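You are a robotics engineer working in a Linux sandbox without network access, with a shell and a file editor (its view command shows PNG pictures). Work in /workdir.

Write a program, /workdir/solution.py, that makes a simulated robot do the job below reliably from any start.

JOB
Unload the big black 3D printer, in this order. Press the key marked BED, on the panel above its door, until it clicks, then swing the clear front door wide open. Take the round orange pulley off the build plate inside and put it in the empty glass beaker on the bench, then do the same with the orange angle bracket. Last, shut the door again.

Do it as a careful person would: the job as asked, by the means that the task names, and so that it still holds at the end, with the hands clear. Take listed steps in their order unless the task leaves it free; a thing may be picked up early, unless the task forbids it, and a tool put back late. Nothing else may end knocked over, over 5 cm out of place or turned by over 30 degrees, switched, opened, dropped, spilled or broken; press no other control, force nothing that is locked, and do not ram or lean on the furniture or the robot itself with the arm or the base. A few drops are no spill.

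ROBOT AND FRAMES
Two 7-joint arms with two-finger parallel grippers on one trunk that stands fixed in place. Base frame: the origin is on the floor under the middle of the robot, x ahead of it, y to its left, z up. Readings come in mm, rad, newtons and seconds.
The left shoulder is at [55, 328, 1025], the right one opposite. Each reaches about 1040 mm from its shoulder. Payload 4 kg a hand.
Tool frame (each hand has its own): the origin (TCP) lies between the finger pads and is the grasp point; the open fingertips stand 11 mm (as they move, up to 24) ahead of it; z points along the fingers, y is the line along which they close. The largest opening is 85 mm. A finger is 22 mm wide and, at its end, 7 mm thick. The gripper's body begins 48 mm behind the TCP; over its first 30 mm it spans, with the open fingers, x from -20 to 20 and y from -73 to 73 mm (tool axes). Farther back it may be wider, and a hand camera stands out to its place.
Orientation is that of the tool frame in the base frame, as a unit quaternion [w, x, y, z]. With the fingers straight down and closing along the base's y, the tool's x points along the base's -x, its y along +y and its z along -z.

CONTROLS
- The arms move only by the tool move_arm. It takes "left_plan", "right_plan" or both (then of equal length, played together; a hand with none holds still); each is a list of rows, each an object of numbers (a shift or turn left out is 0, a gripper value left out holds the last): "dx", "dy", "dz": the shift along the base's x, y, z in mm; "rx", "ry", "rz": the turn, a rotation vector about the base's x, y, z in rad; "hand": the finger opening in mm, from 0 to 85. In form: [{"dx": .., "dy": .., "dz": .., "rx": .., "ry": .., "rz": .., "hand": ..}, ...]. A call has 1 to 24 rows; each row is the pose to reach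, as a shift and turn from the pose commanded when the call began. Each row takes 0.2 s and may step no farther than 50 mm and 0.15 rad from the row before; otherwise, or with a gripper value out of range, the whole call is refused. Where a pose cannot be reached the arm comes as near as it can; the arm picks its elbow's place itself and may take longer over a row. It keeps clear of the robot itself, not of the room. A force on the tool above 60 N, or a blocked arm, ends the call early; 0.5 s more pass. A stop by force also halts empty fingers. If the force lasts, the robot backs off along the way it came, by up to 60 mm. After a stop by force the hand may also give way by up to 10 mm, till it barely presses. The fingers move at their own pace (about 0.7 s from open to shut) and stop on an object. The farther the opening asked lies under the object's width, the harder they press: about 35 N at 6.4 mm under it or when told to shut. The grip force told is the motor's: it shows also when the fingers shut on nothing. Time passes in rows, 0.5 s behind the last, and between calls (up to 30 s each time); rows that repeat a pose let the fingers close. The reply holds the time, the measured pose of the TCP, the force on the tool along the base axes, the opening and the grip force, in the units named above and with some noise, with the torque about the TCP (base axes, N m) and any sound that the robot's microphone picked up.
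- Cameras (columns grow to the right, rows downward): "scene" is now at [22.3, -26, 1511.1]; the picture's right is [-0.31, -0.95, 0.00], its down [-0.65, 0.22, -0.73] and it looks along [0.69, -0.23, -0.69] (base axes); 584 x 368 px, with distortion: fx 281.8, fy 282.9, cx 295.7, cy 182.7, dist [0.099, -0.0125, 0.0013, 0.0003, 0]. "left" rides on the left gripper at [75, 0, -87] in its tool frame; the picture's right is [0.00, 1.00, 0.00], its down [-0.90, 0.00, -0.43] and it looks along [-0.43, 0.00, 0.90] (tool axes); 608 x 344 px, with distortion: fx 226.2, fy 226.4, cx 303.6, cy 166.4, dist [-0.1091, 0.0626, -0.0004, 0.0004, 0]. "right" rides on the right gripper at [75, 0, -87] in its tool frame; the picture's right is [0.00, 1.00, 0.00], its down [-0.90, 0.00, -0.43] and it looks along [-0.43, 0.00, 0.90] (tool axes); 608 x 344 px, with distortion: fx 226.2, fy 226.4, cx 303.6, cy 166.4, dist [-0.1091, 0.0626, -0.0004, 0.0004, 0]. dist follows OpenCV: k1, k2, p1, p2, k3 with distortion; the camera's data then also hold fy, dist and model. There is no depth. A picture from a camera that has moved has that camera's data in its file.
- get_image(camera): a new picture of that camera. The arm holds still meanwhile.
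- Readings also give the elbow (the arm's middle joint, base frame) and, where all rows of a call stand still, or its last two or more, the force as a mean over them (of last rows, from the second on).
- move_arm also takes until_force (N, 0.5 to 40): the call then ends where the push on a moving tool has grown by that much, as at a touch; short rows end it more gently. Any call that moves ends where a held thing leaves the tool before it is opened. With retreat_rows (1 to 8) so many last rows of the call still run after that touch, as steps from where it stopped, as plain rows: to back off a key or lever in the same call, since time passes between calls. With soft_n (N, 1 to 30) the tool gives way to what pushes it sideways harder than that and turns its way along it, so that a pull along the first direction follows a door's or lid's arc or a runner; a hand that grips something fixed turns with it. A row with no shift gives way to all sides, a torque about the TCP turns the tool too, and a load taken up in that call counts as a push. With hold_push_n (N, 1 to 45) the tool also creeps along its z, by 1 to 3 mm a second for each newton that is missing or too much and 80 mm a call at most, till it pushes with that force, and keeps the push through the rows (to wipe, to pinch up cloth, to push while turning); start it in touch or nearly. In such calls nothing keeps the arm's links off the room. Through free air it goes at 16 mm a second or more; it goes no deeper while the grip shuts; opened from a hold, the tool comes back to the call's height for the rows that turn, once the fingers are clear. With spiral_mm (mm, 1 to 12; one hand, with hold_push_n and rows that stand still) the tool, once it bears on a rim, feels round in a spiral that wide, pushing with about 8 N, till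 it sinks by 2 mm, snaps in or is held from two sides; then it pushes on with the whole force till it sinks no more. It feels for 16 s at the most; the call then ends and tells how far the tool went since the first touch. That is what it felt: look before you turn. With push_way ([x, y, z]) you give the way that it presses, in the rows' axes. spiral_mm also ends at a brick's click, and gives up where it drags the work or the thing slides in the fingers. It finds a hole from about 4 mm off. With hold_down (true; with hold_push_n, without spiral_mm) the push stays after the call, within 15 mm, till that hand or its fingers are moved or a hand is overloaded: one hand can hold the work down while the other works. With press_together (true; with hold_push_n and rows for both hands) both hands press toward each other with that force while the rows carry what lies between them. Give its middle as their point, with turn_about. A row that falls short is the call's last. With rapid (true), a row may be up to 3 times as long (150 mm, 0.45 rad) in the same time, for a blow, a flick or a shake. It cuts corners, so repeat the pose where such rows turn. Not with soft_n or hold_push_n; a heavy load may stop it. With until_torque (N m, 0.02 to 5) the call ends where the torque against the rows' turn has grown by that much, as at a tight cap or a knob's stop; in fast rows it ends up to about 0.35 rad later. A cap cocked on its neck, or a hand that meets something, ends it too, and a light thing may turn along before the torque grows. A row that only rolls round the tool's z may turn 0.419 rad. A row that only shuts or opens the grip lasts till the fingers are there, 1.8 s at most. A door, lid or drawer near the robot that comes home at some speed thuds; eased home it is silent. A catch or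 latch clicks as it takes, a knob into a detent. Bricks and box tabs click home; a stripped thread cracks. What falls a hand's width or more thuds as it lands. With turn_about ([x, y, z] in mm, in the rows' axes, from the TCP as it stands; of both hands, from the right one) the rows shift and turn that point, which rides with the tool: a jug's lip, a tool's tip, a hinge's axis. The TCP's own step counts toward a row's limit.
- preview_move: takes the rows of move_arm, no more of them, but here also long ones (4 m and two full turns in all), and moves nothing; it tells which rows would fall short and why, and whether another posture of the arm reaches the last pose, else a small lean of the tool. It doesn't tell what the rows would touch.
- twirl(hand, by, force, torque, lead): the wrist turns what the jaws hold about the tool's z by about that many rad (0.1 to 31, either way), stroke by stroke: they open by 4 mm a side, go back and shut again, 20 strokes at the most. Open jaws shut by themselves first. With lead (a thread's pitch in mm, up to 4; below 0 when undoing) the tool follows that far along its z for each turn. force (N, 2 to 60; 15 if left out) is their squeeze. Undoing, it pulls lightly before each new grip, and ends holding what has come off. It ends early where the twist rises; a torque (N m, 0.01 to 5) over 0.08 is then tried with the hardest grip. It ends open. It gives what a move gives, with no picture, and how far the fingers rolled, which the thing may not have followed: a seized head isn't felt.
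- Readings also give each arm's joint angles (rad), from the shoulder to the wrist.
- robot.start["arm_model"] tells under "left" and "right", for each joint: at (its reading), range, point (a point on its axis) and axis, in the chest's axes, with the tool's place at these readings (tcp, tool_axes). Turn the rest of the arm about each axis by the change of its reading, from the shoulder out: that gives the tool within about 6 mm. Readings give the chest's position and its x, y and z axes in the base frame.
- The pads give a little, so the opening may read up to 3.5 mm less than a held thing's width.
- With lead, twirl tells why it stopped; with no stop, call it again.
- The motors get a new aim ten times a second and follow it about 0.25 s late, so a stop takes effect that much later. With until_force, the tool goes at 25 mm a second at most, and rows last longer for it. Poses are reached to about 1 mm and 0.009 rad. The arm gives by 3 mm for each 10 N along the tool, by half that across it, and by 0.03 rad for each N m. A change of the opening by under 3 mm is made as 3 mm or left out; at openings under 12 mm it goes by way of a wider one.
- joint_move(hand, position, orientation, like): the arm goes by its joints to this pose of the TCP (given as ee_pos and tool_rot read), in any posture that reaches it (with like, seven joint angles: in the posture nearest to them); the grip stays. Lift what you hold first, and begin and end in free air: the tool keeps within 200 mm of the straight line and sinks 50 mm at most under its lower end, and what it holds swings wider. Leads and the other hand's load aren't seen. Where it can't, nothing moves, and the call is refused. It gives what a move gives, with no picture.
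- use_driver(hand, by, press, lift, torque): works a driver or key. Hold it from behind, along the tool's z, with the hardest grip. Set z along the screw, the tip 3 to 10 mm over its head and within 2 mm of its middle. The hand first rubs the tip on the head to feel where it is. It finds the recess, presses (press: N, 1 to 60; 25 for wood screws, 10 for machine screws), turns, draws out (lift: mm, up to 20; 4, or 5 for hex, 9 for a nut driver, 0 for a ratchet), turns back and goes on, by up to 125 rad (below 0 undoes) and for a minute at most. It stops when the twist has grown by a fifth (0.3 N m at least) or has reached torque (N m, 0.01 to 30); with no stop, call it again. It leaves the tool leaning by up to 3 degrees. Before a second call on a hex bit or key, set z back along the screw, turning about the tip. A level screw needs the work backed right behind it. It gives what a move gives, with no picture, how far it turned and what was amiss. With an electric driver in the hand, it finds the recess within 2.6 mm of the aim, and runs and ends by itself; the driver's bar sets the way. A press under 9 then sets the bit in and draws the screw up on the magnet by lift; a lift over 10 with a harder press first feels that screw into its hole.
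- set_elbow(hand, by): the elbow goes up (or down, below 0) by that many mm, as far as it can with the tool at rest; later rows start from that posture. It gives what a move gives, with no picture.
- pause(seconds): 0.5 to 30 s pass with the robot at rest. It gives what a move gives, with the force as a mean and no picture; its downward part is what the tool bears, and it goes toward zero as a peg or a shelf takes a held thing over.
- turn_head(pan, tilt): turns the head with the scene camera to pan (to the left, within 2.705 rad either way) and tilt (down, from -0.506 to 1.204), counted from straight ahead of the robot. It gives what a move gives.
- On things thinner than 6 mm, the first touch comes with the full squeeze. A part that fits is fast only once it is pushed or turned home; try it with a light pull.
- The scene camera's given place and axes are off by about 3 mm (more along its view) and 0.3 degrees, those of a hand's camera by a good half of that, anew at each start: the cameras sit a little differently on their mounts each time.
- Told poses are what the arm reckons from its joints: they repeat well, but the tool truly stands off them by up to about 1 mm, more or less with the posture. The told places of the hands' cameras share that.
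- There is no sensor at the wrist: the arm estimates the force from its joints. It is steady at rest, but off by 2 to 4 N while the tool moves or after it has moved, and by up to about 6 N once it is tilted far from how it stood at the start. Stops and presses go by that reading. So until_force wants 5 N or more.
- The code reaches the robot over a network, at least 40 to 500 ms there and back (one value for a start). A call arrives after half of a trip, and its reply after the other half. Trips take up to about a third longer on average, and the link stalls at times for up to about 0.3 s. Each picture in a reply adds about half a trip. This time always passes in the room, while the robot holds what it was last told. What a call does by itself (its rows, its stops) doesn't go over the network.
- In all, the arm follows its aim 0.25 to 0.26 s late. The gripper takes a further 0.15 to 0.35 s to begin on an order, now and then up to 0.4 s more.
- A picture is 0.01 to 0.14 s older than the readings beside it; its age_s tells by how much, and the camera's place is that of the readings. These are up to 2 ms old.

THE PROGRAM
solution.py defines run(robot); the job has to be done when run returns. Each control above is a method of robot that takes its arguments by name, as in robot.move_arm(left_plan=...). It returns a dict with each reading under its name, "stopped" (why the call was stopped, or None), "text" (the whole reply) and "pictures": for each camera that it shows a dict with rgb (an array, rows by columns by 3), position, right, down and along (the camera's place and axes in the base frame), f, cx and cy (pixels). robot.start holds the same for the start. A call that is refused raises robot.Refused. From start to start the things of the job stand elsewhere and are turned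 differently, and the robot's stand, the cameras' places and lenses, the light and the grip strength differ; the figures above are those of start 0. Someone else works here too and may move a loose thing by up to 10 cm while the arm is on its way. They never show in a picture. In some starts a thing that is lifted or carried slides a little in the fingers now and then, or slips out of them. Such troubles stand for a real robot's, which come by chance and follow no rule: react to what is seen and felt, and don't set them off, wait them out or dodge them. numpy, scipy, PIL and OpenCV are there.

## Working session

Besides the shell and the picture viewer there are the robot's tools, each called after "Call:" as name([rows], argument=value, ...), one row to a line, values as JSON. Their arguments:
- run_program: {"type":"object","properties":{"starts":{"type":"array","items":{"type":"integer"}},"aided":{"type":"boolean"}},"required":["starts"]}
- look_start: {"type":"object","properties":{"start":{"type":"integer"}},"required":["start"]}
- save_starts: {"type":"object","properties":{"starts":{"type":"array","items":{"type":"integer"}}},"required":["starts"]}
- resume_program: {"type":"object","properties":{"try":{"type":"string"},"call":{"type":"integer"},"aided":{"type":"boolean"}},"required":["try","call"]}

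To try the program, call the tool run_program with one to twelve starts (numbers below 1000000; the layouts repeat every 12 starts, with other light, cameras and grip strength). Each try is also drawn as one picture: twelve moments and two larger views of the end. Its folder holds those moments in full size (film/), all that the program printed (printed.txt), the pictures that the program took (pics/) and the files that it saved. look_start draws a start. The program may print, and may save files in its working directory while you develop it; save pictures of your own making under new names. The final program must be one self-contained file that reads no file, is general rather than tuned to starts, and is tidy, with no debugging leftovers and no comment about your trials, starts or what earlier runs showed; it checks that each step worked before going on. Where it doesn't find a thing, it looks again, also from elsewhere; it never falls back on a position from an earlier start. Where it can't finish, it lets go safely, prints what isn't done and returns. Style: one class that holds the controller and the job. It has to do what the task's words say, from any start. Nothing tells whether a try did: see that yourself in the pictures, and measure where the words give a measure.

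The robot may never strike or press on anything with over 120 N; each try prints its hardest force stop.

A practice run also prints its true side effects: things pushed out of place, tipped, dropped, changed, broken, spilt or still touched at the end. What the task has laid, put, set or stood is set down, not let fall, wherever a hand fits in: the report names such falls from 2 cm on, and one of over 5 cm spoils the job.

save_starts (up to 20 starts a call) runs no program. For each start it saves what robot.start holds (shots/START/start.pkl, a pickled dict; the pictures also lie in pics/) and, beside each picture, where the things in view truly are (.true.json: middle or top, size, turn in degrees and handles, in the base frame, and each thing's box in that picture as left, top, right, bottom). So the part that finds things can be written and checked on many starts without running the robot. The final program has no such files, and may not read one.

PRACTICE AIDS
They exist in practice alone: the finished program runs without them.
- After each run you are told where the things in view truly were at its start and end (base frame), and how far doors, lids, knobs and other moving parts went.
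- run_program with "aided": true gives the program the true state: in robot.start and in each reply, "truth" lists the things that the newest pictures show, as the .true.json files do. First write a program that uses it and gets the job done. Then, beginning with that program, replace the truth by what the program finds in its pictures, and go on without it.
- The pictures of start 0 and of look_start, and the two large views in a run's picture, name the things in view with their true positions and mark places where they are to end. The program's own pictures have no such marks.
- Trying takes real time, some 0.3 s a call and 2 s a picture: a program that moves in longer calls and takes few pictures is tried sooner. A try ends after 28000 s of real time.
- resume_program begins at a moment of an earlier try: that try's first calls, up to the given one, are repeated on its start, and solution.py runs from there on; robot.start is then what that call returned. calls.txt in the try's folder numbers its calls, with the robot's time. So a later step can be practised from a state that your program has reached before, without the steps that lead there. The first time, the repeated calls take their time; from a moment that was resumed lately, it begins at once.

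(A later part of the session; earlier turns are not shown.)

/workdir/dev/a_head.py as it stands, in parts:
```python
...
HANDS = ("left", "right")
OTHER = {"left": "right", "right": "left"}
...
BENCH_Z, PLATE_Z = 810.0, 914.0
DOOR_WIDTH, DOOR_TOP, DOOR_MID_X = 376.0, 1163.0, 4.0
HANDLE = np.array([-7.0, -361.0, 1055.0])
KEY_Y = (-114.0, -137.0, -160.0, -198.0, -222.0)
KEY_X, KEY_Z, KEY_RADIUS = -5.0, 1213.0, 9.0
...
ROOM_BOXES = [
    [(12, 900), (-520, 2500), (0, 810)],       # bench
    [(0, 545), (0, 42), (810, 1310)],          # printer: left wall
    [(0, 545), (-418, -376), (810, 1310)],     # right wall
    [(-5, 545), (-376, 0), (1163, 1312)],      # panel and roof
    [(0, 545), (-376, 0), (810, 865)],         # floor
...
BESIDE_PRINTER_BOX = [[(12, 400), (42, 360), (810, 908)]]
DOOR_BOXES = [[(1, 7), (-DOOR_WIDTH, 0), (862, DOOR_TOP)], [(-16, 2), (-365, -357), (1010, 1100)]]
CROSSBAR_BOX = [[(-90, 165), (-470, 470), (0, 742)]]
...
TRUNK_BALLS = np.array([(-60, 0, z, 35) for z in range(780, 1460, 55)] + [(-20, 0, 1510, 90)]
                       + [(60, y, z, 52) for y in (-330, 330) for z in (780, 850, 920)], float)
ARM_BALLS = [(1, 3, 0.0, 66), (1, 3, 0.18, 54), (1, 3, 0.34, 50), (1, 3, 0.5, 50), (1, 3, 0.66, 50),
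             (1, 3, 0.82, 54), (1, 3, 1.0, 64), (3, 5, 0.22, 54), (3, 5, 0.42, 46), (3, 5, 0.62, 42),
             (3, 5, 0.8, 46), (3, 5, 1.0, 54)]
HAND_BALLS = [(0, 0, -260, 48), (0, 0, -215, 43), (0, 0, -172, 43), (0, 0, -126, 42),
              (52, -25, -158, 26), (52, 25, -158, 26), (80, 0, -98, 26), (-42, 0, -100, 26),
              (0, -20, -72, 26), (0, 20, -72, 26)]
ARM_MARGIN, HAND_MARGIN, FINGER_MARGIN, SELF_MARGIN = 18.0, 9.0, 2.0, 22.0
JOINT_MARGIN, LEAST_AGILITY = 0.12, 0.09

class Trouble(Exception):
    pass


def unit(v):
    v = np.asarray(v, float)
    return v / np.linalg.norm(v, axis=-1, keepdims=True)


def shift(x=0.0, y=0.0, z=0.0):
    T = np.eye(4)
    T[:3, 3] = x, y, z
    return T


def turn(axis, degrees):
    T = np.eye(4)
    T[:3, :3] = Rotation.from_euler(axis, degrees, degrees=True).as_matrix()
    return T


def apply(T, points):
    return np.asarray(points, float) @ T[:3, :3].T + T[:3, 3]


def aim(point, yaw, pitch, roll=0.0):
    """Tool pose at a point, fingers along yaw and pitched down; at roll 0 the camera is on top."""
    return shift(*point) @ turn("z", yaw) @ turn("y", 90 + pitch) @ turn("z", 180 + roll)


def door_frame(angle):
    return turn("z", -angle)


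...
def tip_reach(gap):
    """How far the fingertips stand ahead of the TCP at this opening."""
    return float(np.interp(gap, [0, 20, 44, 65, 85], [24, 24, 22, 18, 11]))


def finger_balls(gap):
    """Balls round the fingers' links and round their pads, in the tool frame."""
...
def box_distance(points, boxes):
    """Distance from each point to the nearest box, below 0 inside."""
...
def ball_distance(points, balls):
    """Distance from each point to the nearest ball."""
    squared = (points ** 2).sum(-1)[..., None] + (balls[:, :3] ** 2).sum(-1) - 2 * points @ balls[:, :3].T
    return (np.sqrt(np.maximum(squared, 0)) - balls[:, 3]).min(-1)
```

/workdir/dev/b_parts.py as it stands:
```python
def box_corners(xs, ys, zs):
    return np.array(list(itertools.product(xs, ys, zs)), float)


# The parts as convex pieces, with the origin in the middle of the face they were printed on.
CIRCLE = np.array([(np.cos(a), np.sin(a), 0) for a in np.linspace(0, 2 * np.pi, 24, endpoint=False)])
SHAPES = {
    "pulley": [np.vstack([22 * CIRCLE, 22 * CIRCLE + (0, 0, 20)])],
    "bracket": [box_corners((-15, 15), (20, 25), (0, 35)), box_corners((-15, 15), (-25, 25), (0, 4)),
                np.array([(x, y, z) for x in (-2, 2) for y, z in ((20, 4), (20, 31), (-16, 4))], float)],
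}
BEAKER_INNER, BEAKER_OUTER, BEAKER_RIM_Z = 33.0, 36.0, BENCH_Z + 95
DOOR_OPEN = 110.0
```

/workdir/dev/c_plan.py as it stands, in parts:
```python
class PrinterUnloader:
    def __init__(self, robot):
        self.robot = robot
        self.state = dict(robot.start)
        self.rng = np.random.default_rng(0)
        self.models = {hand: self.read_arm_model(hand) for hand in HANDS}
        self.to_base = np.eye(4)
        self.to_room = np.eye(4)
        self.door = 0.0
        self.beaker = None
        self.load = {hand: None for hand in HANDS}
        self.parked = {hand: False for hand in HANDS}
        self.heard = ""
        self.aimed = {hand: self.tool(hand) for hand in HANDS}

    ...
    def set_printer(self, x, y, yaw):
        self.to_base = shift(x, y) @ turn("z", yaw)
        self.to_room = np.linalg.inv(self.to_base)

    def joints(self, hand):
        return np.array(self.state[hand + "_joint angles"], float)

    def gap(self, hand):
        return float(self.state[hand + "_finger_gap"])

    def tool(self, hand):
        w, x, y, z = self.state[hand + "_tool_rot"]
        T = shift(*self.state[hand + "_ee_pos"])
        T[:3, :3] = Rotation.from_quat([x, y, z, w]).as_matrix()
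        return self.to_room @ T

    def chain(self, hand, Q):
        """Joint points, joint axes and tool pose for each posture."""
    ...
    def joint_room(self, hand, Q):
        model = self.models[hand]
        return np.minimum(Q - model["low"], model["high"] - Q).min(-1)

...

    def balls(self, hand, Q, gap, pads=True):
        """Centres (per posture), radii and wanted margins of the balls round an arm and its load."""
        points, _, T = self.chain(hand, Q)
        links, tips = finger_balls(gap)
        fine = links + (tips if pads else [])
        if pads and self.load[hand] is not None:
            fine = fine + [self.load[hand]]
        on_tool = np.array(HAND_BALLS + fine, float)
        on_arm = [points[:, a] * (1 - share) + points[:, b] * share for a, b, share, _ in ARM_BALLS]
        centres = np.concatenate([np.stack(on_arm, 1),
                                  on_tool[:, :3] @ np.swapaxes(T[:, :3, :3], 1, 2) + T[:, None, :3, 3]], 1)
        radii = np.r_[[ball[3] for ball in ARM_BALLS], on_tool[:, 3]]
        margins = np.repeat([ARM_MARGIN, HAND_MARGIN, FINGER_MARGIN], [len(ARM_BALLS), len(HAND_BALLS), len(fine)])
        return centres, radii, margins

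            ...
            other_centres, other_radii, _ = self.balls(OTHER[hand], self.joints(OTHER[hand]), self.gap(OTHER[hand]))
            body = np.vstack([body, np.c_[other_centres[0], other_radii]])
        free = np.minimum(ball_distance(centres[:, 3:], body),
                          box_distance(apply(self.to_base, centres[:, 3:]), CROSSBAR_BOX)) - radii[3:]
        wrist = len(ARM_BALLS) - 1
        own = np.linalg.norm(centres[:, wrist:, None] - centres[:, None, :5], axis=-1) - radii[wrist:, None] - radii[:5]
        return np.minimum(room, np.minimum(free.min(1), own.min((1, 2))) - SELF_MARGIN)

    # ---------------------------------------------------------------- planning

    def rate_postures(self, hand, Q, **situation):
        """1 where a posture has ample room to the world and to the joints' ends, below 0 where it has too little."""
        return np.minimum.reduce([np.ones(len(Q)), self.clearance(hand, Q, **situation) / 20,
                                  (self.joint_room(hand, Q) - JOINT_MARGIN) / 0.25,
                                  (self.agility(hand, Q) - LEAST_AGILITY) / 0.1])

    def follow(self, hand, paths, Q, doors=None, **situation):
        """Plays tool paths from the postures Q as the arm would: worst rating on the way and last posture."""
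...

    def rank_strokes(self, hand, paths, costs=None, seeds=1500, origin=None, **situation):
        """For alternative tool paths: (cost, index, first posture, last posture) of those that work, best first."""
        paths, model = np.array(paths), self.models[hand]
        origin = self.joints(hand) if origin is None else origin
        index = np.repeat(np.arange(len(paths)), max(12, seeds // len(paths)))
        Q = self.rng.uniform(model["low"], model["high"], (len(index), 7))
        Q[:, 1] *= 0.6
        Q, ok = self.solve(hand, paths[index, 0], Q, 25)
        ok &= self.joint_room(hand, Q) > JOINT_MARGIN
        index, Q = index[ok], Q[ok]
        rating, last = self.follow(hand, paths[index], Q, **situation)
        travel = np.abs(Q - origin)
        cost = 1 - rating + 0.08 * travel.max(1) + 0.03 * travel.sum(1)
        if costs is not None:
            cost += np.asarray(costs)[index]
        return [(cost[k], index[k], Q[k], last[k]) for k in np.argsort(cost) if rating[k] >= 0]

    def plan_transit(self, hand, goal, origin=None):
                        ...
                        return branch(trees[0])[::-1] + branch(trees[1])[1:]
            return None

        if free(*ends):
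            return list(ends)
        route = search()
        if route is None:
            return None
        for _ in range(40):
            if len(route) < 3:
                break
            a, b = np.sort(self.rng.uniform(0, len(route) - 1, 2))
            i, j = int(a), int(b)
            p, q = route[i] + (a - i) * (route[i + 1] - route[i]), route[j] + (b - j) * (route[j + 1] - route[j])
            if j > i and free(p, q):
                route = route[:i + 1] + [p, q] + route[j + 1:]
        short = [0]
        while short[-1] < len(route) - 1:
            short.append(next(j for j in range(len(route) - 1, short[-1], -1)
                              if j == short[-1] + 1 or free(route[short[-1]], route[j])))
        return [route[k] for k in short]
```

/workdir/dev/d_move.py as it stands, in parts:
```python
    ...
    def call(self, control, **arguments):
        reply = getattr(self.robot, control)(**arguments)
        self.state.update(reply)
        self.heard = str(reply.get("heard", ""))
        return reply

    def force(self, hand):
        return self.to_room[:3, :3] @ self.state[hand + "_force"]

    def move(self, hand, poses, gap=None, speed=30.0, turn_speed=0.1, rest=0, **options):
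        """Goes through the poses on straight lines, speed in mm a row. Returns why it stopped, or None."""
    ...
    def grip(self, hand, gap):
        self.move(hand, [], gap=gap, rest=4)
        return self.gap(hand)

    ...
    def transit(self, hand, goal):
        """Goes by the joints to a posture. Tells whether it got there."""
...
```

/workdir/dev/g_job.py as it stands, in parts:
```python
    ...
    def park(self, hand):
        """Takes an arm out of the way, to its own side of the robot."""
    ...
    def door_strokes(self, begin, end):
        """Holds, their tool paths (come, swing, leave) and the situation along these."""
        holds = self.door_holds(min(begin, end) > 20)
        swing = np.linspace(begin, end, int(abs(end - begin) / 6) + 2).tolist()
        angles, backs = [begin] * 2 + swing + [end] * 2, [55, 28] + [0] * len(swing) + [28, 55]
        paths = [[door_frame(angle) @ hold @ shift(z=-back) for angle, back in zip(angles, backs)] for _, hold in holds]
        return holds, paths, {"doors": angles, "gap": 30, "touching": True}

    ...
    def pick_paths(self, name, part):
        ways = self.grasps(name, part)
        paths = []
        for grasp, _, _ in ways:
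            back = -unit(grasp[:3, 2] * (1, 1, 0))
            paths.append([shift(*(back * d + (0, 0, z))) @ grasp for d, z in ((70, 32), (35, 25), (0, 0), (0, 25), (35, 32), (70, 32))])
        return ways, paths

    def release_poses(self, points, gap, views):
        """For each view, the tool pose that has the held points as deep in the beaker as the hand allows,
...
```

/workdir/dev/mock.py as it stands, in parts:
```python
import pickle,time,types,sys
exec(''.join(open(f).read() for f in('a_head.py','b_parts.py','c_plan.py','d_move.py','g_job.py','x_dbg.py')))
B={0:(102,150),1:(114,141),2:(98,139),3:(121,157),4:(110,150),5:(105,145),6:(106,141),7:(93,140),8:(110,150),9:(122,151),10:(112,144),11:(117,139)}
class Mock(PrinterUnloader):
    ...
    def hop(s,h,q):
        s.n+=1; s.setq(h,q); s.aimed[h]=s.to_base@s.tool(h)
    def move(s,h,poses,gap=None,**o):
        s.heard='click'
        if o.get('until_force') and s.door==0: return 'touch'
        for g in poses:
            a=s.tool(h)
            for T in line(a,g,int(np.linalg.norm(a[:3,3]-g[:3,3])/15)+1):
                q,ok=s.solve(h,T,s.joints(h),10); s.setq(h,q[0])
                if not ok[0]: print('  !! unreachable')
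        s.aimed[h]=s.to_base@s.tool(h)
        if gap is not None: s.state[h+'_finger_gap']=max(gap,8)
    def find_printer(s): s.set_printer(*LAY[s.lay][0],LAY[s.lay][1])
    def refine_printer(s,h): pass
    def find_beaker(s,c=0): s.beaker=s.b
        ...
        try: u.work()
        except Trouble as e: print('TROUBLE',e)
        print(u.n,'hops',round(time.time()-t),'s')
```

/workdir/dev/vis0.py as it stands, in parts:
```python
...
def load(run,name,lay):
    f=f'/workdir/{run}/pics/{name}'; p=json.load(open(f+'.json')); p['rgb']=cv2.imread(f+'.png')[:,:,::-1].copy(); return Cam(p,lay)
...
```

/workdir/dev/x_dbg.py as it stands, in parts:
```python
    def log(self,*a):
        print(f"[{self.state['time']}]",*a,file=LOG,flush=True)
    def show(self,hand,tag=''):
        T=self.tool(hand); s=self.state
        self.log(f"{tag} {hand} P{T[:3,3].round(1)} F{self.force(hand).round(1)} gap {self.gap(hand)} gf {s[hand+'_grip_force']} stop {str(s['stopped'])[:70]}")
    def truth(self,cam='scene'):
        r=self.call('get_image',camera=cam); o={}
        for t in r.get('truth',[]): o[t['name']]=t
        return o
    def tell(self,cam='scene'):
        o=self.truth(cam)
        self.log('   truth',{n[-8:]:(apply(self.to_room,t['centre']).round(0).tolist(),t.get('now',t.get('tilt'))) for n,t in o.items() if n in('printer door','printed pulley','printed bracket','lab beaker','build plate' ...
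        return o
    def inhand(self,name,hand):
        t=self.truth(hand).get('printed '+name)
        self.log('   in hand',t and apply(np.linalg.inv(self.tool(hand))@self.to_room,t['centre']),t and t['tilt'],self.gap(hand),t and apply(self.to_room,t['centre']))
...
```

```bash
cd /workdir/dev; sed -i "s/s.heard='click'$/s.heard='click' if o.get('until_force') else ''/; s/        s.n+=1; s.setq/        s.heard=''; s.n+=1; s.setq/" mock.py; cat > t6.py <<'E'
from mock import *
for lay in map(int,sys.argv[1:]):
    u=Mock(lay,quiet=True); u.find_printer(); q0={h:u.joints(h) for h in HANDS}
    for hand in HANDS:
        u.parked={h:False for h in HANDS}; u.park(OTHER[hand]); out=[]
        for b,e in((0,25),(0,40),(0,55),(0,70),(0,110),(25,55),(25,70),(25,110),(40,70),(40,110),(55,90),(55,110),(70,110),(85,110)):
            holds,paths,sit=u.door_strokes(b,e); r=u.rank_strokes(hand,paths,seeds=3000,**sit)
            if r:
                rt=u.follow(hand,np.array(paths)[[x[1] for x in r]],[x[2] for x in r],**sit)[0]; k=rt.argmax()
                out.append(f'{b}-{e}:{rt[k]:.1f}/{len(r)}/#{r[k][1]}')
        print(lay,hand,' '.join(out),flush=True)
E
(python t6.py 0 1 2 3 7 > /tmp/a.txt & python t6.py 6 9 10 11 > /tmp/b.txt; wait); cat /tmp/a.txt /tmp/b.txt | cut -c1-330
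```

```text
0 left 85-110:0.9/71/#7
0 right 0-25:0.6/71/#8 0-40:0.2/28/#8 0-55:0.1/11/#8 0-70:0.1/4/#8 25-55:0.6/164/#33 25-70:0.5/97/#33 25-110:0.5/21/#32 40-70:0.6/164/#25 40-110:0.6/30/#32 55-90:0.6/102/#32 55-110:0.6/50/#32 70-110:0.6/52/#32 85-110:0.6/74/#32
1 left 0-25:1.0/667/#2 0-40:1.0/326/#4 0-55:0.4/132/#5 0-70:0.4/133/#5 0-110:0.4/36/#4 25-55:0.9/53/#6 25-70:0.9/46/#7 25-110:0.4/13/#5 40-70:0.9/58/#6 40-110:0.5/14/#8 55-90:0.8/114/#6 55-110:0.6/79/#6 70-110:0.9/212/#7 85-110:0.9/353/#5
1 right 0-25:1.0/382/#4 0-40:1.0/208/#4 0-55:0.7/81/#8 25-55:0.9/215/#6 25-70:0.6/78/#16 40-70:0.6/151/#16 55-90:0.5/71/#22
2 left 0-25:1.0/400/#3 0-40:1.0/246/#5 0-55:0.4/31/#4 0-70:0.1/48/#4 0-110:0.1/11/#4 25-55:0.9/36/#7 25-70:0.7/33/#7 25-110:0.7/15/#8 40-70:0.7/36/#6 40-110:0.5/12/#6 55-90:0.7/24/#6 55-110:0.7/26/#8 70-110:0.7/155/#8 85-110:0.9/228/#6
2 right 0-25:0.9/287/#4 0-40:0.8/142/#7 0-55:0.5/49/#8 25-55:0.8/230/#6 25-70:0.6/100/#16 40-70:0.6/174/#16 55-90:0.6/69/#16
3 left 0-25:1.0/629/#2 0-40:0.9/310/#7 0-55:0.7/45/#8 0-70:0.7/53/#8 0-110:0.4/6/#8 25-55:0.7/16/#8 25-70:0.7/15/#8 25-110:0.1/1/#8 40-70:0.7/18/#8 40-110:0.4/5/#9 55-90:0.7/68/#8 55-110:0.5/58/#30 70-110:0.7/136/#8 85-110:0.7/207/#8
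3 right 0-25:0.9/276/#7 0-40:0.7/163/#8 0-55:0.6/27/#8 25-55:0.6/206/#16 25-70:0.6/70/#16 40-70:0.6/116/#24 55-90:0.5/41/#22
7 left 0-25:1.0/480/#2 0-40:1.0/380/#4 0-55:0.9/72/#7 0-70:0.1/35/#7 25-55:0.9/45/#6 25-70:0.7/15/#8 25-110:0.4/4/#9 40-70:0.7/24/#8 40-110:0.3/2/#9 55-90:0.6/18/#8 55-110:0.5/10/#8 70-110:0.6/55/#24 85-110:0.6/139/#8
7 right 0-25:0.7/125/#7 0-40:0.7/58/#7 0-55:0.6/19/#8 25-55:0.6/228/#16 25-70:0.6/76/#16 40-70:0.6/95/#24 55-90:0.6/25/#32
6 left 25-55:1.0/61/#3 25-70:0.6/19/#5 40-70:0.9/115/#7 40-110:0.5/27/#8 55-90:0.9/90/#6 55-110:0.5/19/#8 70-110:0.5/42/#8 85-110:0.5/61/#8
6 right 0-25:0.9/423/#5 0-40:0.9/168/#7 0-55:0.7/90/#7 0-70:0.7/44/#7 25-55:0.8/36/#7 25-70:0.7/33/#7 40-70:0.7/172/#8 40-110:0.1/5/#32 55-90:0.6/197/#16 55-110:0.6/33/#24 70-110:0.6/36/#24 85-110:0.6/41/#32
9 left 0-25:0.4/76/#0 0-40:0.4/33/#0 25-55:1.0/157/#5 25-70:0.9/131/#7 25-110:0.4/14/#9 40-70:0.9/161/#7 40-110:0.4/40/#20 55-90:0.7/100/#8 55-110:0.4/28/#9 70-110:0.4/29/#21 85-110:0.4/106/#20
9 right 0-25:0.9/363/#4 0-40:0.8/205/#7 0-55:0.9/93/#7 0-70:0.7/45/#8 25-55:0.7/40/#5 25-70:0.7/24/#8 40-70:0.9/210/#6 40-110:0.2/7/#32 55-90:0.6/121/#32 55-110:0.6/11/#32 70-110:0.6/19/#32 85-110:0.6/21/#32
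10 left 25-55:1.0/109/#3 25-70:0.5/86/#8 25-110:0.2/16/#8 40-70:0.7/121/#8 40-110:0.4/49/#9 55-90:0.7/116/#8 55-110:0.4/54/#21 70-110:0.6/52/#21 85-110:0.5/86/#20
10 right 0-25:0.9/282/#7 0-40:0.9/134/#7 0-55:0.7/76/#8 0-70:0.7/27/#8 25-55:0.8/30/#6 25-70:0.7/18/#8 40-70:0.7/234/#8 40-110:0.4/9/#32 55-90:0.6/176/#17 55-110:0.6/25/#32 70-110:0.6/20/#32 85-110:0.6/28/#32
11 left 0-25:1.0/289/#3 0-40:0.9/229/#5 0-55:0.4/88/#6 25-55:0.7/162/#8 25-70:0.6/85/#20 25-110:0.5/55/#21 40-70:0.6/102/#28 40-110:0.6/63/#20 55-90:0.6/127/#8 55-110:0.6/67/#21 70-110:0.6/70/#20 85-110:0.6/118/#21
11 right 0-25:0.9/202/#7 0-40:0.9/137/#7 0-55:0.7/39/#8 25-55:0.7/92/#8 25-70:0.5/48/#30 40-70:0.6/181/#17 55-90:0.6/52/#32 85-110:0.0/1/#32
```

```bash
cd /workdir/dev; cat > t6.py <<'E'
from mock import *
for lay in map(int,sys.argv[1:]):
    u=Mock(lay,quiet=True); u.find_printer(); u.door=110; u.find_beaker(); part=u.true['bracket']
    for hand in HANDS:
        u.parked={h:False for h in HANDS}; u.door=0; u.park(OTHER[hand]); u.door=110
        ways,paths=u.pick_paths('bracket',part)
        for k,(grasp,width,_) in enumerate(ways):
            r=u.rank_strokes(hand,[paths[k]],seeds=600,gap=29,touching=True)
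            pr=u.follow(hand,np.array([paths[k]]*len(r)),[x[2] for x in r],gap=29,touching=True)[0].max() if r else -1
            pts=apply(np.linalg.inv(grasp)@part,np.vstack(SHAPES['bracket']))
            views=list(itertools.product(range(-150,151,15),range(10,91,10),range(0,360,15)))
            poses=u.release_poses(pts,13,views); ch=[i for i,(T,d,p) in enumerate(poses) if p>2.5 and d>0]
            P=[[shift(z=poses[i][1]+22)@poses[i][0],poses[i][0]] for i in ch]
            r=u.rank_strokes(hand,P,gap=13,touching=True); out=[]
            if r:
                rt=u.follow(hand,np.array(P)[[x[1] for x in r]],[x[2] for x in r],gap=13,touching=True)[0]
                best={}
                for x,a in zip(r,rt): best[x[1]]=max(best.get(x[1],0),a)
                for i in sorted(best,key=lambda i:-min(best[i],.5)-poses[ch[i]][2]/6)[:3]: out.append(f'{views[ch[i]]} r{best[i]:.1f} d{poses[ch[i]][1]:.0f} p{poses[ch[i]][2]:.1f}')
            print(lay,hand,k,'pick %.1f'%pr,len(r),out,flush=True)
E
(python t6.py 11 > /tmp/a.txt & python t6.py 9 > /tmp/b.txt; wait); cat /tmp/a.txt /tmp/b.txt | cut -c1-330
```

```text
11 left 0 pick -1.0 0 []
11 left 1 pick 0.9 0 []
11 left 2 pick -1.0 11 ['(-150, 50, 0) r0.5 d14 p2.8', '(15, 60, 30) r0.3 d34 p3.3', '(15, 60, 45) r0.2 d43 p3.6']
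11 right 0 pick 1.0 0 []
11 right 1 pick 0.9 0 []
11 right 2 pick -1.0 0 []
9 left 0 pick 0.1 6 ['(15, 50, 30) r0.3 d36 p2.6', '(15, 50, 45) r0.2 d48 p3.1', '(0, 50, 60) r0.2 d60 p2.8']
9 left 1 pick 0.9 8 ['(15, 50, 15) r0.3 d25 p3.2', '(15, 50, 30) r0.2 d37 p3.8', '(0, 50, 45) r0.1 d58 p4.1']
9 left 2 pick -1.0 41 ['(15, 60, 45) r0.6 d43 p3.6', '(0, 60, 60) r0.7 d65 p3.4', '(0, 60, 45) r0.4 d43 p3.6']
9 right 0 pick 1.0 0 []
9 right 1 pick 0.9 0 []
9 right 2 pick -1.0 0 []
```

```bash
cd /workdir/dev; cat > t6.py <<'E'
from mock import *
def hand_room(u,T,gap):
    b=np.array(HAND_BALLS+finger_balls(gap)[0],float); c=b[:,:3]@np.swapaxes(T[:,:3,:3],1,2)+T[:,None,:3,3]
    m=np.r_[[HAND_MARGIN]*len(HAND_BALLS),[FINGER_MARGIN]*8]
    return (np.minimum(box_distance(c,ROOM_BOXES),box_distance(apply(door_frame(-u.door),c),DOOR_BOXES))-b[:,3]-m).min(1)
for lay in map(int,sys.argv[1:]):
    u=Mock(lay,quiet=True); u.find_printer(); u.door=110; u.find_beaker(); part=u.true['bracket']
    for hand in HANDS:
        u.parked={h:False for h in HANDS}; u.door=0; u.park(OTHER[hand]); u.door=110
        ways,paths=u.pick_paths('bracket',part)
        for k,(grasp,width,_) in list(enumerate(ways))[1:]:
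            pts=apply(np.linalg.inv(grasp)@part,np.vstack(SHAPES['bracket']))
            views=list(itertools.product(range(-180,180,10),range(10,91,10),range(0,360,15)))
            poses=u.release_poses(pts,13,views); hr=hand_room(u,np.array([p[0] for p in poses]),13)
            ch=[i for i,(T,d,p) in enumerate(poses) if p>2.5 and d>0 and hr[i]>0]
            P=[[shift(z=poses[i][1]+22)@poses[i][0],poses[i][0]] for i in ch]
            r=u.rank_strokes(hand,P,seeds=12000,gap=13,touching=True); out=[]
            if r:
                rt=u.follow(hand,np.array(P)[[x[1] for x in r]],[x[2] for x in r],gap=13,touching=True)[0]
                best={}
                for x,a in zip(r,rt): best[x[1]]=max(best.get(x[1],0),a)
                for i in sorted(best,key=lambda i:-min(best[i],.5)-poses[ch[i]][2]/6)[:5]: out.append(f'{views[ch[i]]} r{best[i]:.1f} d{poses[ch[i]][1]:.0f} p{poses[ch[i]][2]:.1f}')
            print(lay,hand,k,len(ch),len(r),out,flush=True)
    print([hand_room(u,np.array(p),29).round() for p in paths])
E
(python t6.py 11 > /tmp/a.txt & python t6.py 9 > /tmp/b.txt; wait); cat /tmp/a.txt /tmp/b.txt | cut -c1-330
```

```text
11 left 1 246 23 ['(-160, 40, 15) r0.4 d22 p3.8', '(-160, 50, 15) r0.6 d25 p3.2', '(-160, 40, 0) r0.4 d10 p3.1', '(-170, 50, 30) r0.2 d37 p3.8', '(-170, 50, 45) r0.1 d58 p4.1']
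11 left 2 258 69 ['(-160, 50, 15) r0.6 d23 p3.8', '(-160, 40, 15) r0.3 d20 p3.9', '(-160, 50, 0) r0.9 d14 p2.8', '(-150, 50, 0) r0.5 d14 p2.8', '(10, 60, 45) r0.3 d43 p3.6']
11 right 1 246 0 []
11 right 2 258 0 []
[array([38., 44., 25., 44., 37., 38.]), array([25., 24., 33., 20., 17., 25.]), array([12.,  4., 24.,  4., -3., 12.])]
9 left 1 241 72 ['(10, 50, 45) r0.4 d58 p4.1', '(10, 50, 30) r0.5 d37 p3.8', '(10, 50, 15) r0.4 d25 p3.2', '(10, 50, 60) r0.2 d61 p4.1', '(0, 50, 60) r0.2 d61 p4.1']
9 left 2 255 217 ['(10, 50, 45) r0.4 d55 p4.4', '(10, 50, 30) r0.4 d34 p4.0', '(10, 60, 45) r0.5 d43 p3.6', '(10, 60, 60) r0.6 d65 p3.4', '(0, 60, 60) r0.7 d65 p3.4']
9 right 1 241 0 []
9 right 2 255 0 []
[array([38., 44., 25., 44., 37., 38.]), array([25., 24., 33., 20., 17., 25.]), array([12.,  4., 24.,  4., -3., 12.])]
```

```bash
cd /workdir/dev; python - <<'E'
s=open('a_head.py').read()
s=s.replace('''class Trouble(Exception):
    pass


''','')
s=s.replace('''ARM_MARGIN, HAND''','''CAMERA_ON_TOOL, CLEAR_SIGHT = np.array([75.0, 0.0, -87.0]), np.array([-0.18, 0.0, 0.984])
ARM_MARGIN, HAND''')
open('a_head.py','w').write(s)
s=open('c_plan.py').read()
a=s.index("    def balls("); b=s.index("    # ---------------------------------------------------------------- planning")
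s=s[:a]+'''    def hand_balls(self, hand, T, gap, touching=False):
        """Centres (per tool pose), radii and wanted margins of the balls round a hand and its load."""
        fine, pads = finger_balls(gap)
        if not touching:
            fine = fine + pads + ([] if self.load[hand] is None else [self.load[hand]])
        balls = np.array(HAND_BALLS + fine, float)
        centres = balls[:, :3] @ np.swapaxes(T[:, :3, :3], 1, 2) + T[:, None, :3, 3]
        return centres, balls[:, 3], np.repeat([HAND_MARGIN, FINGER_MARGIN], [len(HAND_BALLS), len(fine)])

    def arm_balls(self, hand, Q, gap, touching=False):
        """The same for the whole arm, per posture."""
        points, _, T = self.chain(hand, Q)
        centres, radii, margins = self.hand_balls(hand, T, gap, touching)
        on_arm = np.stack([points[:, a] * (1 - share) + points[:, b] * share for a, b, share, _ in ARM_BALLS], 1)
        return (np.concatenate([on_arm, centres], 1), np.r_[[ball[3] for ball in ARM_BALLS], radii],
                np.r_[[ARM_MARGIN] * len(ARM_BALLS), margins])

    def room_clearance(self, centres, radii, margins, door, touching):
        distance = np.minimum(box_distance(centres, ROOM_BOXES + ([] if touching else BESIDE_PRINTER_BOX)),
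                              box_distance(apply(door_frame(-door), centres), DOOR_BOXES))
        return (distance - radii - margins).min(1)

    def clearance(self, hand, Q, gap=None, door=None, touching=False, partner_parked=False):
        """Room in mm that each posture has beyond the wanted margins; the pads may touch if so told."""
        centres, radii, margins = self.arm_balls(hand, Q, self.gap(hand) if gap is None else gap, touching)
        room = self.room_clearance(centres, radii, margins, self.door if door is None else door, touching)
        other = OTHER[hand]
        other_centres, other_radii, _ = self.arm_balls(
            other, self.parking[other] if partner_parked else self.joints(other), self.gap(other))
        body = np.vstack([np.c_[apply(self.to_room, TRUNK_BALLS[:, :3]), TRUNK_BALLS[:, 3]],
                          np.c_[other_centres[0], other_radii]])
        free = np.minimum(ball_distance(centres[:, 3:], body),
                          box_distance(apply(self.to_base, centres[:, 3:]), CROSSBAR_BOX)) - radii[3:]
        wrist = len(ARM_BALLS) - 1
        own = np.linalg.norm(centres[:, wrist:, None] - centres[:, None, :5], axis=-1) - radii[wrist:, None] - radii[:5]
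        return np.minimum(room, np.minimum(free.min(1), own.min((1, 2))) - SELF_MARGIN)

'''+s[b:]
a=s.index("    def rank_strokes("); b=s.index("        Q = self.rng.uniform(model")
s=s[:a]+'''    def rank_strokes(self, hand, paths, costs=None, seeds=2000, origin=None, **situation):
        """For alternative tool paths: (cost, index, first posture, last posture) of those that work, best first."""
        paths, model = np.array(paths), self.models[hand]
        origin = self.joints(hand) if origin is None else origin
        fitting, touching = np.arange(len(paths)), situation.get("touching", False)
        for k in (-1, 0):
            if len(fitting):
                balls = self.hand_balls(hand, paths[fitting, k], situation.get("gap", self.gap(hand)), touching)
                fitting = fitting[self.room_clearance(*balls, situation.get("doors", [self.door])[k], touching) >= 0]
        if not len(fitting):
            return []
        index = np.repeat(fitting, max(12, seeds // len(fitting)))
'''+s[b:]
s=s.replace('''        ok &= self.joint_room(hand, Q) > JOINT_MARGIN
''','''        ok &= self.joint_room(hand, Q) > JOINT_MARGIN
''')
s=s.replace('''        self.parked = {hand: False for hand in HANDS}
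''','''        self.parked = {hand: False for hand in HANDS}
        self.parking = {hand: self.joints(hand) for hand in HANDS}
''')
s=s.replace("for _ in range(40):\n            if len(route)","for _ in range(80):\n            if len(route)")
s=s.replace('''            if j > i and free(p, q):
                route = route[:i + 1] + [p, q] + route[j + 1:]
''','''            if j > i and free(p, q):
                route = route[:i + 1] + [p, q] + route[j + 1:]
''')
open('c_plan.py','w').write(s)
s=open('d_move.py').read().replace("Trouble","RuntimeError")
open('d_move.py','w').write(s)
E
cat > g_job.py <<'E'
    def begin(self, hand, paths, costs=None, seeds=2500, **situation):
        """Goes to the beginning of the best of these tool paths that works. Gives its index, or None."""
        tried = []
        for _, index, first, _ in self.rank_strokes(hand, paths, costs, seeds, **situation):
            if len(tried) == 6:
                break
            if any(np.abs(first - other).max() < 0.35 for other in tried):
                continue
            tried.append(first)
            if self.transit(hand, first) and self.works(hand, paths[index], **situation):
                return index
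            self.log('   BEGIN failed',hand,index,first,self.joints(hand)-first) #DBG
        self.log('   NO STROKE',hand,len(tried)) #DBG
        return None

    def works(self, hand, path, **situation):
        """Whether the arm can follow this tool path from the posture that it is in."""
        return self.follow(hand, np.array([path]), self.joints(hand), **situation)[0][0] > -0.25

    def hands_for(self, paths, costs=None, **situation):
        """The hands that can follow one of these tool paths, the better one first."""
        best = {hand: self.rank_strokes(hand, paths, costs, partner_parked=True, **situation) for hand in HANDS}
        return sorted((hand for hand in HANDS if best[hand]), key=lambda h: best[h][0][0] + 0.3 * self.parked[h])

    def parking_paths(self, hand):
        side = 1 if hand == "left" else -1
        spots = [(60 + 330 * np.cos(a), side * 330 * (1 + np.sin(a)), z) for a in (1.5, 1.9, 2.3) for z in (1150, 1280)]
        return [[self.to_room @ aim(spot, yaw, 75)] for spot in spots for yaw in (-90, 0, 90, 180)]

    def choose_parking(self):
        for hand in HANDS:
            for _, _, posture, _ in self.rank_strokes(hand, self.parking_paths(hand))[:1]:
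                self.parking[hand] = posture

    def park(self, hand):
        """Takes an arm out of the way, to its own side of the robot."""
        if not self.parked[hand] and self.begin(hand, self.parking_paths(hand)) is None:
            raise RuntimeError(f"the {hand} arm finds no way back")
        self.parked[hand], self.parking[hand] = True, self.joints(hand)

    def take_turn(self, hand):
        self.park(OTHER[hand])
        self.parked[hand] = False

    def look_at(self, hand, target, distance, attitudes, origin=None):
        """Two views of a point, from one of these attitudes of the tool; with no hand given, by the handier one."""
        sight = shift(*-(CAMERA_ON_TOOL + distance * CLEAR_SIGHT))
        paths = [[aim(target, *attitude) @ sight @ shift(y=y) for y in (-20, 20)] for attitude in attitudes]
        costs = [abs(attitude[2]) / 400 for attitude in attitudes]
        for hand in [hand] if hand else self.hands_for(paths, costs):
            self.take_turn(hand)
            index = self.begin(hand, paths, costs, origin=origin)
            if index is not None:
                first = self.snap(hand)
                self.move(hand, paths[index][1:])
                return [first, self.snap(hand)]
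        return []

    # ---------------------------------------------------------------- the key

    def press_key(self):
        def path(pitch, roll):
            sin, cos = np.sin(np.radians(pitch)), np.cos(np.radians(pitch))
            lead, rise = tip_reach(0) * cos + 11 * sin, (tip_reach(0) * sin - 11 * cos) * (pitch > 0)
            touch = aim((KEY_X - lead, KEY_Y[2] - 2, KEY_Z + rise), 0, pitch, roll)
            return [shift(x=-d) @ touch for d in (100, 50, 10, -3)]

        attitudes = list(itertools.product((0, 12, 24), (0, 180)))
        paths, costs = [path(*attitude) for attitude in attitudes], [roll / 600 for _, roll in attitudes]
        for hand in self.hands_for(paths, costs, gap=0, touching=True):
            self.take_turn(hand)
            self.grip(hand, 0)
            index = self.begin(hand, paths, costs, touching=True)
            if index is None:
                continue
            far, _, near, pressed = paths[index]
            for push in (10, 16):
                self.refine_printer(hand)
                self.move(hand, [far])
                self.refine_printer(hand)
                self.move(hand, [near], speed=20)
                self.move(hand, [shift(x=6) @ pressed], speed=2, until_force=push)
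                clicked = "click" in self.heard
                self.show(hand,'key %s %s'%(attitudes[index],self.heard)) #DBG
                self.move(hand, [far], speed=20)
                if clicked or "click" in self.heard:
                    return
            raise RuntimeError("the BED key does not click")
        raise RuntimeError("no arm reaches the BED key")

    # ---------------------------------------------------------------- the door

    @staticmethod
    def door_holds(by_edge):
        """Ways to hold the door, as (kind, tool pose on the shut door)."""
        holds = []
        for pitch, roll in list(itertools.product((0, 15, 30, 40), (0, 180))) + [(50, 180), (60, 180)]:
            lead = tip_reach(8) * np.cos(np.radians(pitch)) + 11 * np.sin(np.radians(pitch))
            holds.append(("handle", aim((-1 - lead, HANDLE[1], HANDLE[2] + pitch / 3), 0, pitch, roll)))
        if by_edge:
            places = [(360, 35), (360, 55)] + list(itertools.product((345, 290, 230), (55, 72, 90, 110)))
            holds += [("edge", aim((DOOR_MID_X, -radius, DOOR_TOP - 2), 90, pitch, roll))
                      for (radius, pitch), roll in itertools.product(places, (0, 180))]
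        return holds

    def door_strokes(self, begin, end):
        """Holds, their tool paths (come, swing, leave) and the situation along these."""
        holds = self.door_holds(min(begin, end) > 20)
        swing = np.linspace(begin, end, int(abs(end - begin) / 6) + 2).tolist()
        angles, backs = [begin] * 2 + swing + [end] * 2, [55, 28] + [0] * len(swing) + [28, 55]
        paths = [[door_frame(angle) @ hold @ shift(z=-back) for angle, back in zip(angles, backs)] for _, hold in holds]
        return holds, paths, {"doors": angles, "gap": 36, "touching": True}

    def plan_swing(self, goal, failed):
        """The cheapest series of (hand, angle) that brings the door to this angle, or None."""
        stops = [angle for angle in (25, 40, 55, 70) if (angle - self.door) * (goal - angle) > 0]
        best = {self.door: (0.0, [])}
        for end in sorted(stops, key=lambda angle: abs(angle - self.door)) + [goal]:
            for begin in [angle for angle in best if abs(end - angle) >= 20 or end == goal]:
                _, paths, situation = self.door_strokes(begin, end)
                for hand in HANDS:
                    ranked = self.rank_strokes(hand, paths, seeds=1200, partner_parked=True, **situation)
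                    if len(ranked) > 2 and (hand, begin, end) not in failed:
                        cost = best[begin][0] + 0.3 + ranked[2][0] ** 2
                        if end not in best or cost < best[end][0]:
                            best[end] = (cost, best[begin][1] + [(hand, end)])
        return best[goal][1] if goal in best else None

    def move_door(self, goal):
        failed = []
        while self.door != goal:
            swings = self.plan_swing(goal, failed)
            self.log(swings) #DBG
            if swings is None or len(failed) > 5:
                raise RuntimeError("no arm can swing the door on")
            for hand, end in swings:
                stroke = (hand, self.door, end)
                if not self.swing_door(hand, end):
                    failed.append(stroke)
                    break

    def swing_door(self, hand, end):
        self.take_turn(hand)
        self.grip(hand, 36)
        holds, paths, situation = self.door_strokes(self.door, end)
        index = self.begin(hand, paths, seeds=4000, **situation)
        if index is None:
            return False
        kind, hold = holds[index]
        self.log('  door',hand,kind,index,self.door,end) #DBG
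        self.snap(hand) #DBG
        self.move(hand, [door_frame(self.door) @ hold @ shift(z=-8)], speed=15)
        if self.door == 0:
            self.move(hand, [shift(x=9) @ hold], speed=2, until_force=6)
            self.show(hand,'touch') #DBG
            hold = shift(x=self.tool(hand)[0, 3] - 3 - hold[0, 3]) @ hold
        self.move(hand, [door_frame(self.door) @ hold], speed=3)
        if not 2 < self.grip(hand, 0) < 13:
            raise RuntimeError("the fingers miss the door")
        self.show(hand,'pinched') #DBG
        if kind == "edge":
            self.grip(hand, 14)
        for stop in np.linspace(self.door, end, int(abs(end - self.door) / 25) + 2)[1:]:
            angles = np.linspace(self.door, stop, int(abs(stop - self.door) / 2.5) + 2)[1:]
            stopped = self.move(hand, [door_frame(angle) @ hold for angle in angles])
            if self.heard or np.linalg.norm(self.force(hand))>7: self.show(hand,'%.0f %s'%(stop,self.heard)) #DBG
            if stopped:
                raise RuntimeError(f"the door does not swing: {stopped}")
            self.door = float(stop)
        if not 2 < self.grip(hand, 0) < 13:
            raise RuntimeError("the door has left the fingers")
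        self.grip(hand, 36)
        self.move(hand, [door_frame(end) @ hold @ shift(z=-55)], speed=15)
        return True

    # ---------------------------------------------------------------- the parts

    @staticmethod
    def grasps(name, part, pitch):
        """Ways to take a part that lies on the plate: (tool pose, width gripped)."""
        heading = np.degrees(np.arctan2(part[1, 0], part[0, 0]))
        sin, cos = np.sin(np.radians(pitch)), np.cos(np.radians(pitch))
        if name == "pulley":
            tips = [(shift(*part[:3, 3]) @ turn("z", yaw) @ aim((11 * sin, 0, 4 + 11 * cos), 0, pitch), 44)
                    for yaw in range(-45, 46, 15)]
        else:
            flip = 0 if abs(heading) < 90 else 180
            tips = [(part @ shift(y=22.5) @ turn("z", flip) @ aim((-3.5 - 11 * sin, 0, 31 - 11 * cos), 0, pitch), 5)]
        return [(tip @ shift(z=-tip_reach(width)), width) for tip, width in tips]

    def pick_paths(self, name, part, pitch):
        ways = self.grasps(name, part, pitch)
        steps = ((70, 24), (35, 18), (0, 0), (0, 16), (35, 20), (70, 22))
        return ways, [[shift(*(unit(grasp[:3, 2] * (1, 1, 0)) * -back + (0, 0, up))) @ grasp for back, up in steps]
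                      for grasp, _ in ways]

    def release_poses(self, points, gap, attitudes):
        """For each attitude, the tool pose that has the held points as deep in the beaker as the hand allows,
        that depth, and the part's play to the glass."""
        links, _ = finger_balls(gap)
        pads = [(x, s * (gap / 2 + 3.7), tip_reach(gap) - back, 4)
                for s in (-1, 1) for x in (-8, 0, 8) for back in range(3, 40, 7)]
        balls = np.array(HAND_BALLS + links + pads, float)
        result = []
        for pitch, roll in attitudes:
            T = aim((0, 0, 0), 0, pitch, roll)
            held, centres = apply(T, points), apply(T, balls[:, :3])
            middle, radius = cv2.minEnclosingCircle(held[:, :2].astype(np.float32))
            off_wall = np.abs(np.linalg.norm(centres[:, :2] - middle, axis=1) - (BEAKER_INNER + BEAKER_OUTER) / 2)
            reach = balls[:, 3] + 6
            over_rim = np.where(off_wall < reach, np.sqrt(np.maximum(reach ** 2 - off_wall ** 2, 0)) - centres[:, 2], -99)
            height = max(over_rim.max(), -held[:, 2].min() - 46)
            result.append((shift(-middle[0], -middle[1], height) @ T, -height - held[:, 2].min(), BEAKER_INNER - radius))
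        return result

    def place_paths(self, name, in_hand, width):
        """Ways to lower the held part into the beaker: attitudes, tool paths and costs."""
        points = apply(in_hand, np.vstack(SHAPES[name]))
        leans = list(itertools.product(range(20, 91, 10), range(-180, 180, 15)))
        attitudes, paths, costs = [], [], []
        for lean, (T, depth, play) in zip(leans, self.release_poses(points, width + 8, leans)):
            if play > 2.5 and depth > -3:
                level = abs((T @ in_hand)[2, 2]) if name == "pulley" else 0
                for yaw in range(-180, 180, 10):
                    low = shift(*self.beaker, BEAKER_RIM_Z) @ turn("z", yaw) @ T
                    attitudes.append((yaw, *lean, round(depth), round(play,1)))
                    paths.append([shift(z=depth + 22) @ low, low])
                    costs.append(-depth / 50 - min(play, 8) / 4 - 2 * level)
        return attitudes, paths, costs

    def choose_carrier(self, name, part):
        """The hand and the pitch that serve best both to take the part and to put it in the beaker."""
        totals = {}
        for hand, pitch in itertools.product(HANDS, (25, 33, 40)):
            ways, paths = self.pick_paths(name, part, pitch)
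            grasp, width = ways[0]
            picks = self.rank_strokes(hand, paths, seeds=800, gap=width + 24, touching=True, partner_parked=True)
            if picks:
                info, paths, costs = self.place_paths(name, np.linalg.inv(grasp) @ part, width)
                places = self.rank_strokes(hand, paths, costs, gap=width + 8, touching=True, partner_parked=True)
                if places:
                    totals[hand, pitch] = (picks[0][0] + places[0][0], hand, pitch, places[0][2])
                    self.log('  carrier',name,hand,pitch,round(picks[0][0],2),round(places[0][0],2),len(places),info[places[0][1]]) #DBG
        if not totals:
            raise RuntimeError(f"no arm reaches both the {name} and the beaker")
        return min(totals.values())[1:]

    def unload(self, name):
        self.look_at(None, (170, -188, PLATE_Z), 330, list(itertools.product((-25, 0, 25), (15, 25, 35), (0,))))
        part = self.find_part(name)
        hand, pitch, over_beaker = self.choose_carrier(name, part)
        self.take_turn(hand)
        for _ in range(4):
            ways, paths = self.pick_paths(name, part, pitch)
            self.grip(hand, ways[0][1] + 24)
            index = self.begin(hand, paths, touching=True)
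            grasp, width = ways[index]
            for k in (0,1,2):
                self.move(hand, paths[index][k:k+1], speed=10); self.inhand(name,hand)
                seen = self.find_part(name)
                if np.linalg.norm(seen[:3, 3] - part[:3, 3]) > 5: break
            if np.linalg.norm(seen[:3, 3] - part[:3, 3]) > 5:
                self.log('  MOVED',k,seen[:3,3],seen[:3,0]) #DBG
                part = seen
                self.move(hand, paths[index][k::-1], speed=10)
                continue
            self.grip(hand, 0)
            self.show(hand,'gripped') #DBG
            stopped = self.move(hand, paths[index][3:], speed=10)
            self.show(hand,'lifted') #DBG
            self.inhand(name,hand) #DBG
            if self.gap(hand) > 2:
                break
            self.log('  LOST'); self.tell(hand); part=self.find_part(name)
        in_hand = np.linalg.inv(grasp) @ part
        points = apply(in_hand, np.vstack(SHAPES[name]))
        middle = (points.min(0) + points.max(0)) / 2
        self.load[hand] = (*middle, np.linalg.norm(points - middle, axis=1).max())
        for _ in range(3):
            self.look_at(hand, (*self.beaker, BEAKER_RIM_Z), 220, BEAKER_SIGHTS, over_beaker)
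            self.find_beaker(); self.inhand(name,hand)
            info, paths, costs = self.place_paths(name, in_hand, width)
            index = self.begin(hand, paths, costs, gap=width + 8, touching=True)
            before = self.beaker
            self.log('   place',info[index]); self.inhand(name,hand) #DBG
            self.find_beaker()
            if np.linalg.norm(before - self.beaker) < 3:
                break
            self.log('  BEAKER MOVED',self.beaker) #DBG
        self.move(hand, paths[index][1:], speed=4, until_force=6)
        self.show(hand,'lowered'); self.inhand(name,hand) #DBG
        self.grip(hand, width + 8)
        self.load[hand] = None
        self.move(hand, paths[index][:1], speed=10)
        self.tell(hand) #DBG

    def work(self):
        self.find_printer()
        self.choose_parking()
        self.press_key()
        self.look_at(None, (130, 170, BEAKER_RIM_Z), 260, BEAKER_SIGHTS)
        self.find_beaker()
        self.move_door(DOOR_OPEN)
        for name in SHAPES:
            self.unload(name)
        self.move_door(0.0)
        for hand in HANDS:
            self.park(hand)

E
cat >> b_parts.py <<'E'
BEAKER_SIGHTS = list(itertools.product(range(-180, 180, 30), (50, 65, 80), (0,)))


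E
cat > v_aided.py <<'E'
    def find_printer(self):
        d=[t for t in self.state['truth'] if t['name']=='printer door'][0]
        k=[t for t in self.state['truth'] if t['name']=='printer bed key'][0]
        self.set_printer(d['pivot'][0],d['pivot'][1],np.degrees(np.arctan2(k['axis'][1],k['axis'][0])))
        self.known={t['name']:t for t in self.state['truth']}
    def snap(self,cam):
        import sys,pickle
        r=self.call('get_image',camera=cam); o={t['name']:t for t in r.get('truth',[])}; self.known.update(o)
        p=dict(r['pictures'][cam]); p['rgb']=cv2.imencode('.png',p['rgb'])[1]; f=sys._getframe(1); tag=[]
        while f.f_code.co_name!='run': tag.append(f.f_code.co_name); f=f.f_back
        with open('snaps.pkl','ab') as w: pickle.dump(dict(p=p,cam=cam,tag=tag,known=dict(self.known),seen=list(o),state={k:v for k,v in self.state.items() if k not in('pictures','text','truth')},to_base=self.to_base,door=self.door,load=dict(self.load)),w)
        return o
    def refine_printer(self,hand): self.snap(hand)
    def find_beaker(self):
        self.beaker=apply(self.to_room,self.known['lab beaker']['centre'])[:2]
    def find_part(self,name):
        t=self.known['printed '+name]
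        return self.to_room@shift(*t['centre'])@turn('z',t['yaw']+90)@shift(z=-t['size'][2]/2)
E
python - <<'E'
s=open('/workdir/dev/x_dbg.py').read()
a=s.index("    def truth("); b=s.index("    def tell(")
s=s[:a]+s[b:].replace("self.truth(","self.snap(")
open('/workdir/dev/x_dbg.py','w').write(s)
s=open('/workdir/dev/mock.py').read().replace("except Trouble","except RuntimeError").replace("    def refine_printer","    def snap(s,h): pass\n    def refine_printer")
open('/workdir/dev/mock.py','w').write(s)
E
(python mock.py 0 11 9 10 > /tmp/a.txt 2>&1 & python mock.py 1 7 6 2 3 > /tmp/b.txt 2>&1; wait); cat /tmp/a.txt /tmp/b.txt | grep -v carrier | cut -c1-150 | tr '\n' '|' | sed 's/== /\n/g' | head -c 5000
```

```text
layout 0|Traceback (most recent call last):|  File "/workdir/dev/mock.py", line 35, in <module>|    try: u.work()|         ~~~~~~^^|  File "<string>", line 772, in work|  File "<string>", line 523, in look_at|  File "<string>", line 481, in begin|  File "<string>", line 489, in works|  File "<string>", line 304, in follow|  File "<string>", line 288, in rate_postures|TypeError: PrinterUnloader.clearance() got an unexpected keyword argument 'origin'|
layout 1|Traceback (most recent call last):|  File "/workdir/dev/mock.py", line 35, in <module>|    try: u.work()|         ~~~~~~^^|  File "<string>", line 772, in work|  File "<string>", line 523, in look_at|  File "<string>", line 481, in begin|  File "<string>", line 489, in works|  File "<string>", line 304, in follow|  File "<string>", line 288, in rate_postures|TypeError: PrinterUnloader.clearance() got an unexpected keyword argument 'origin'|
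```

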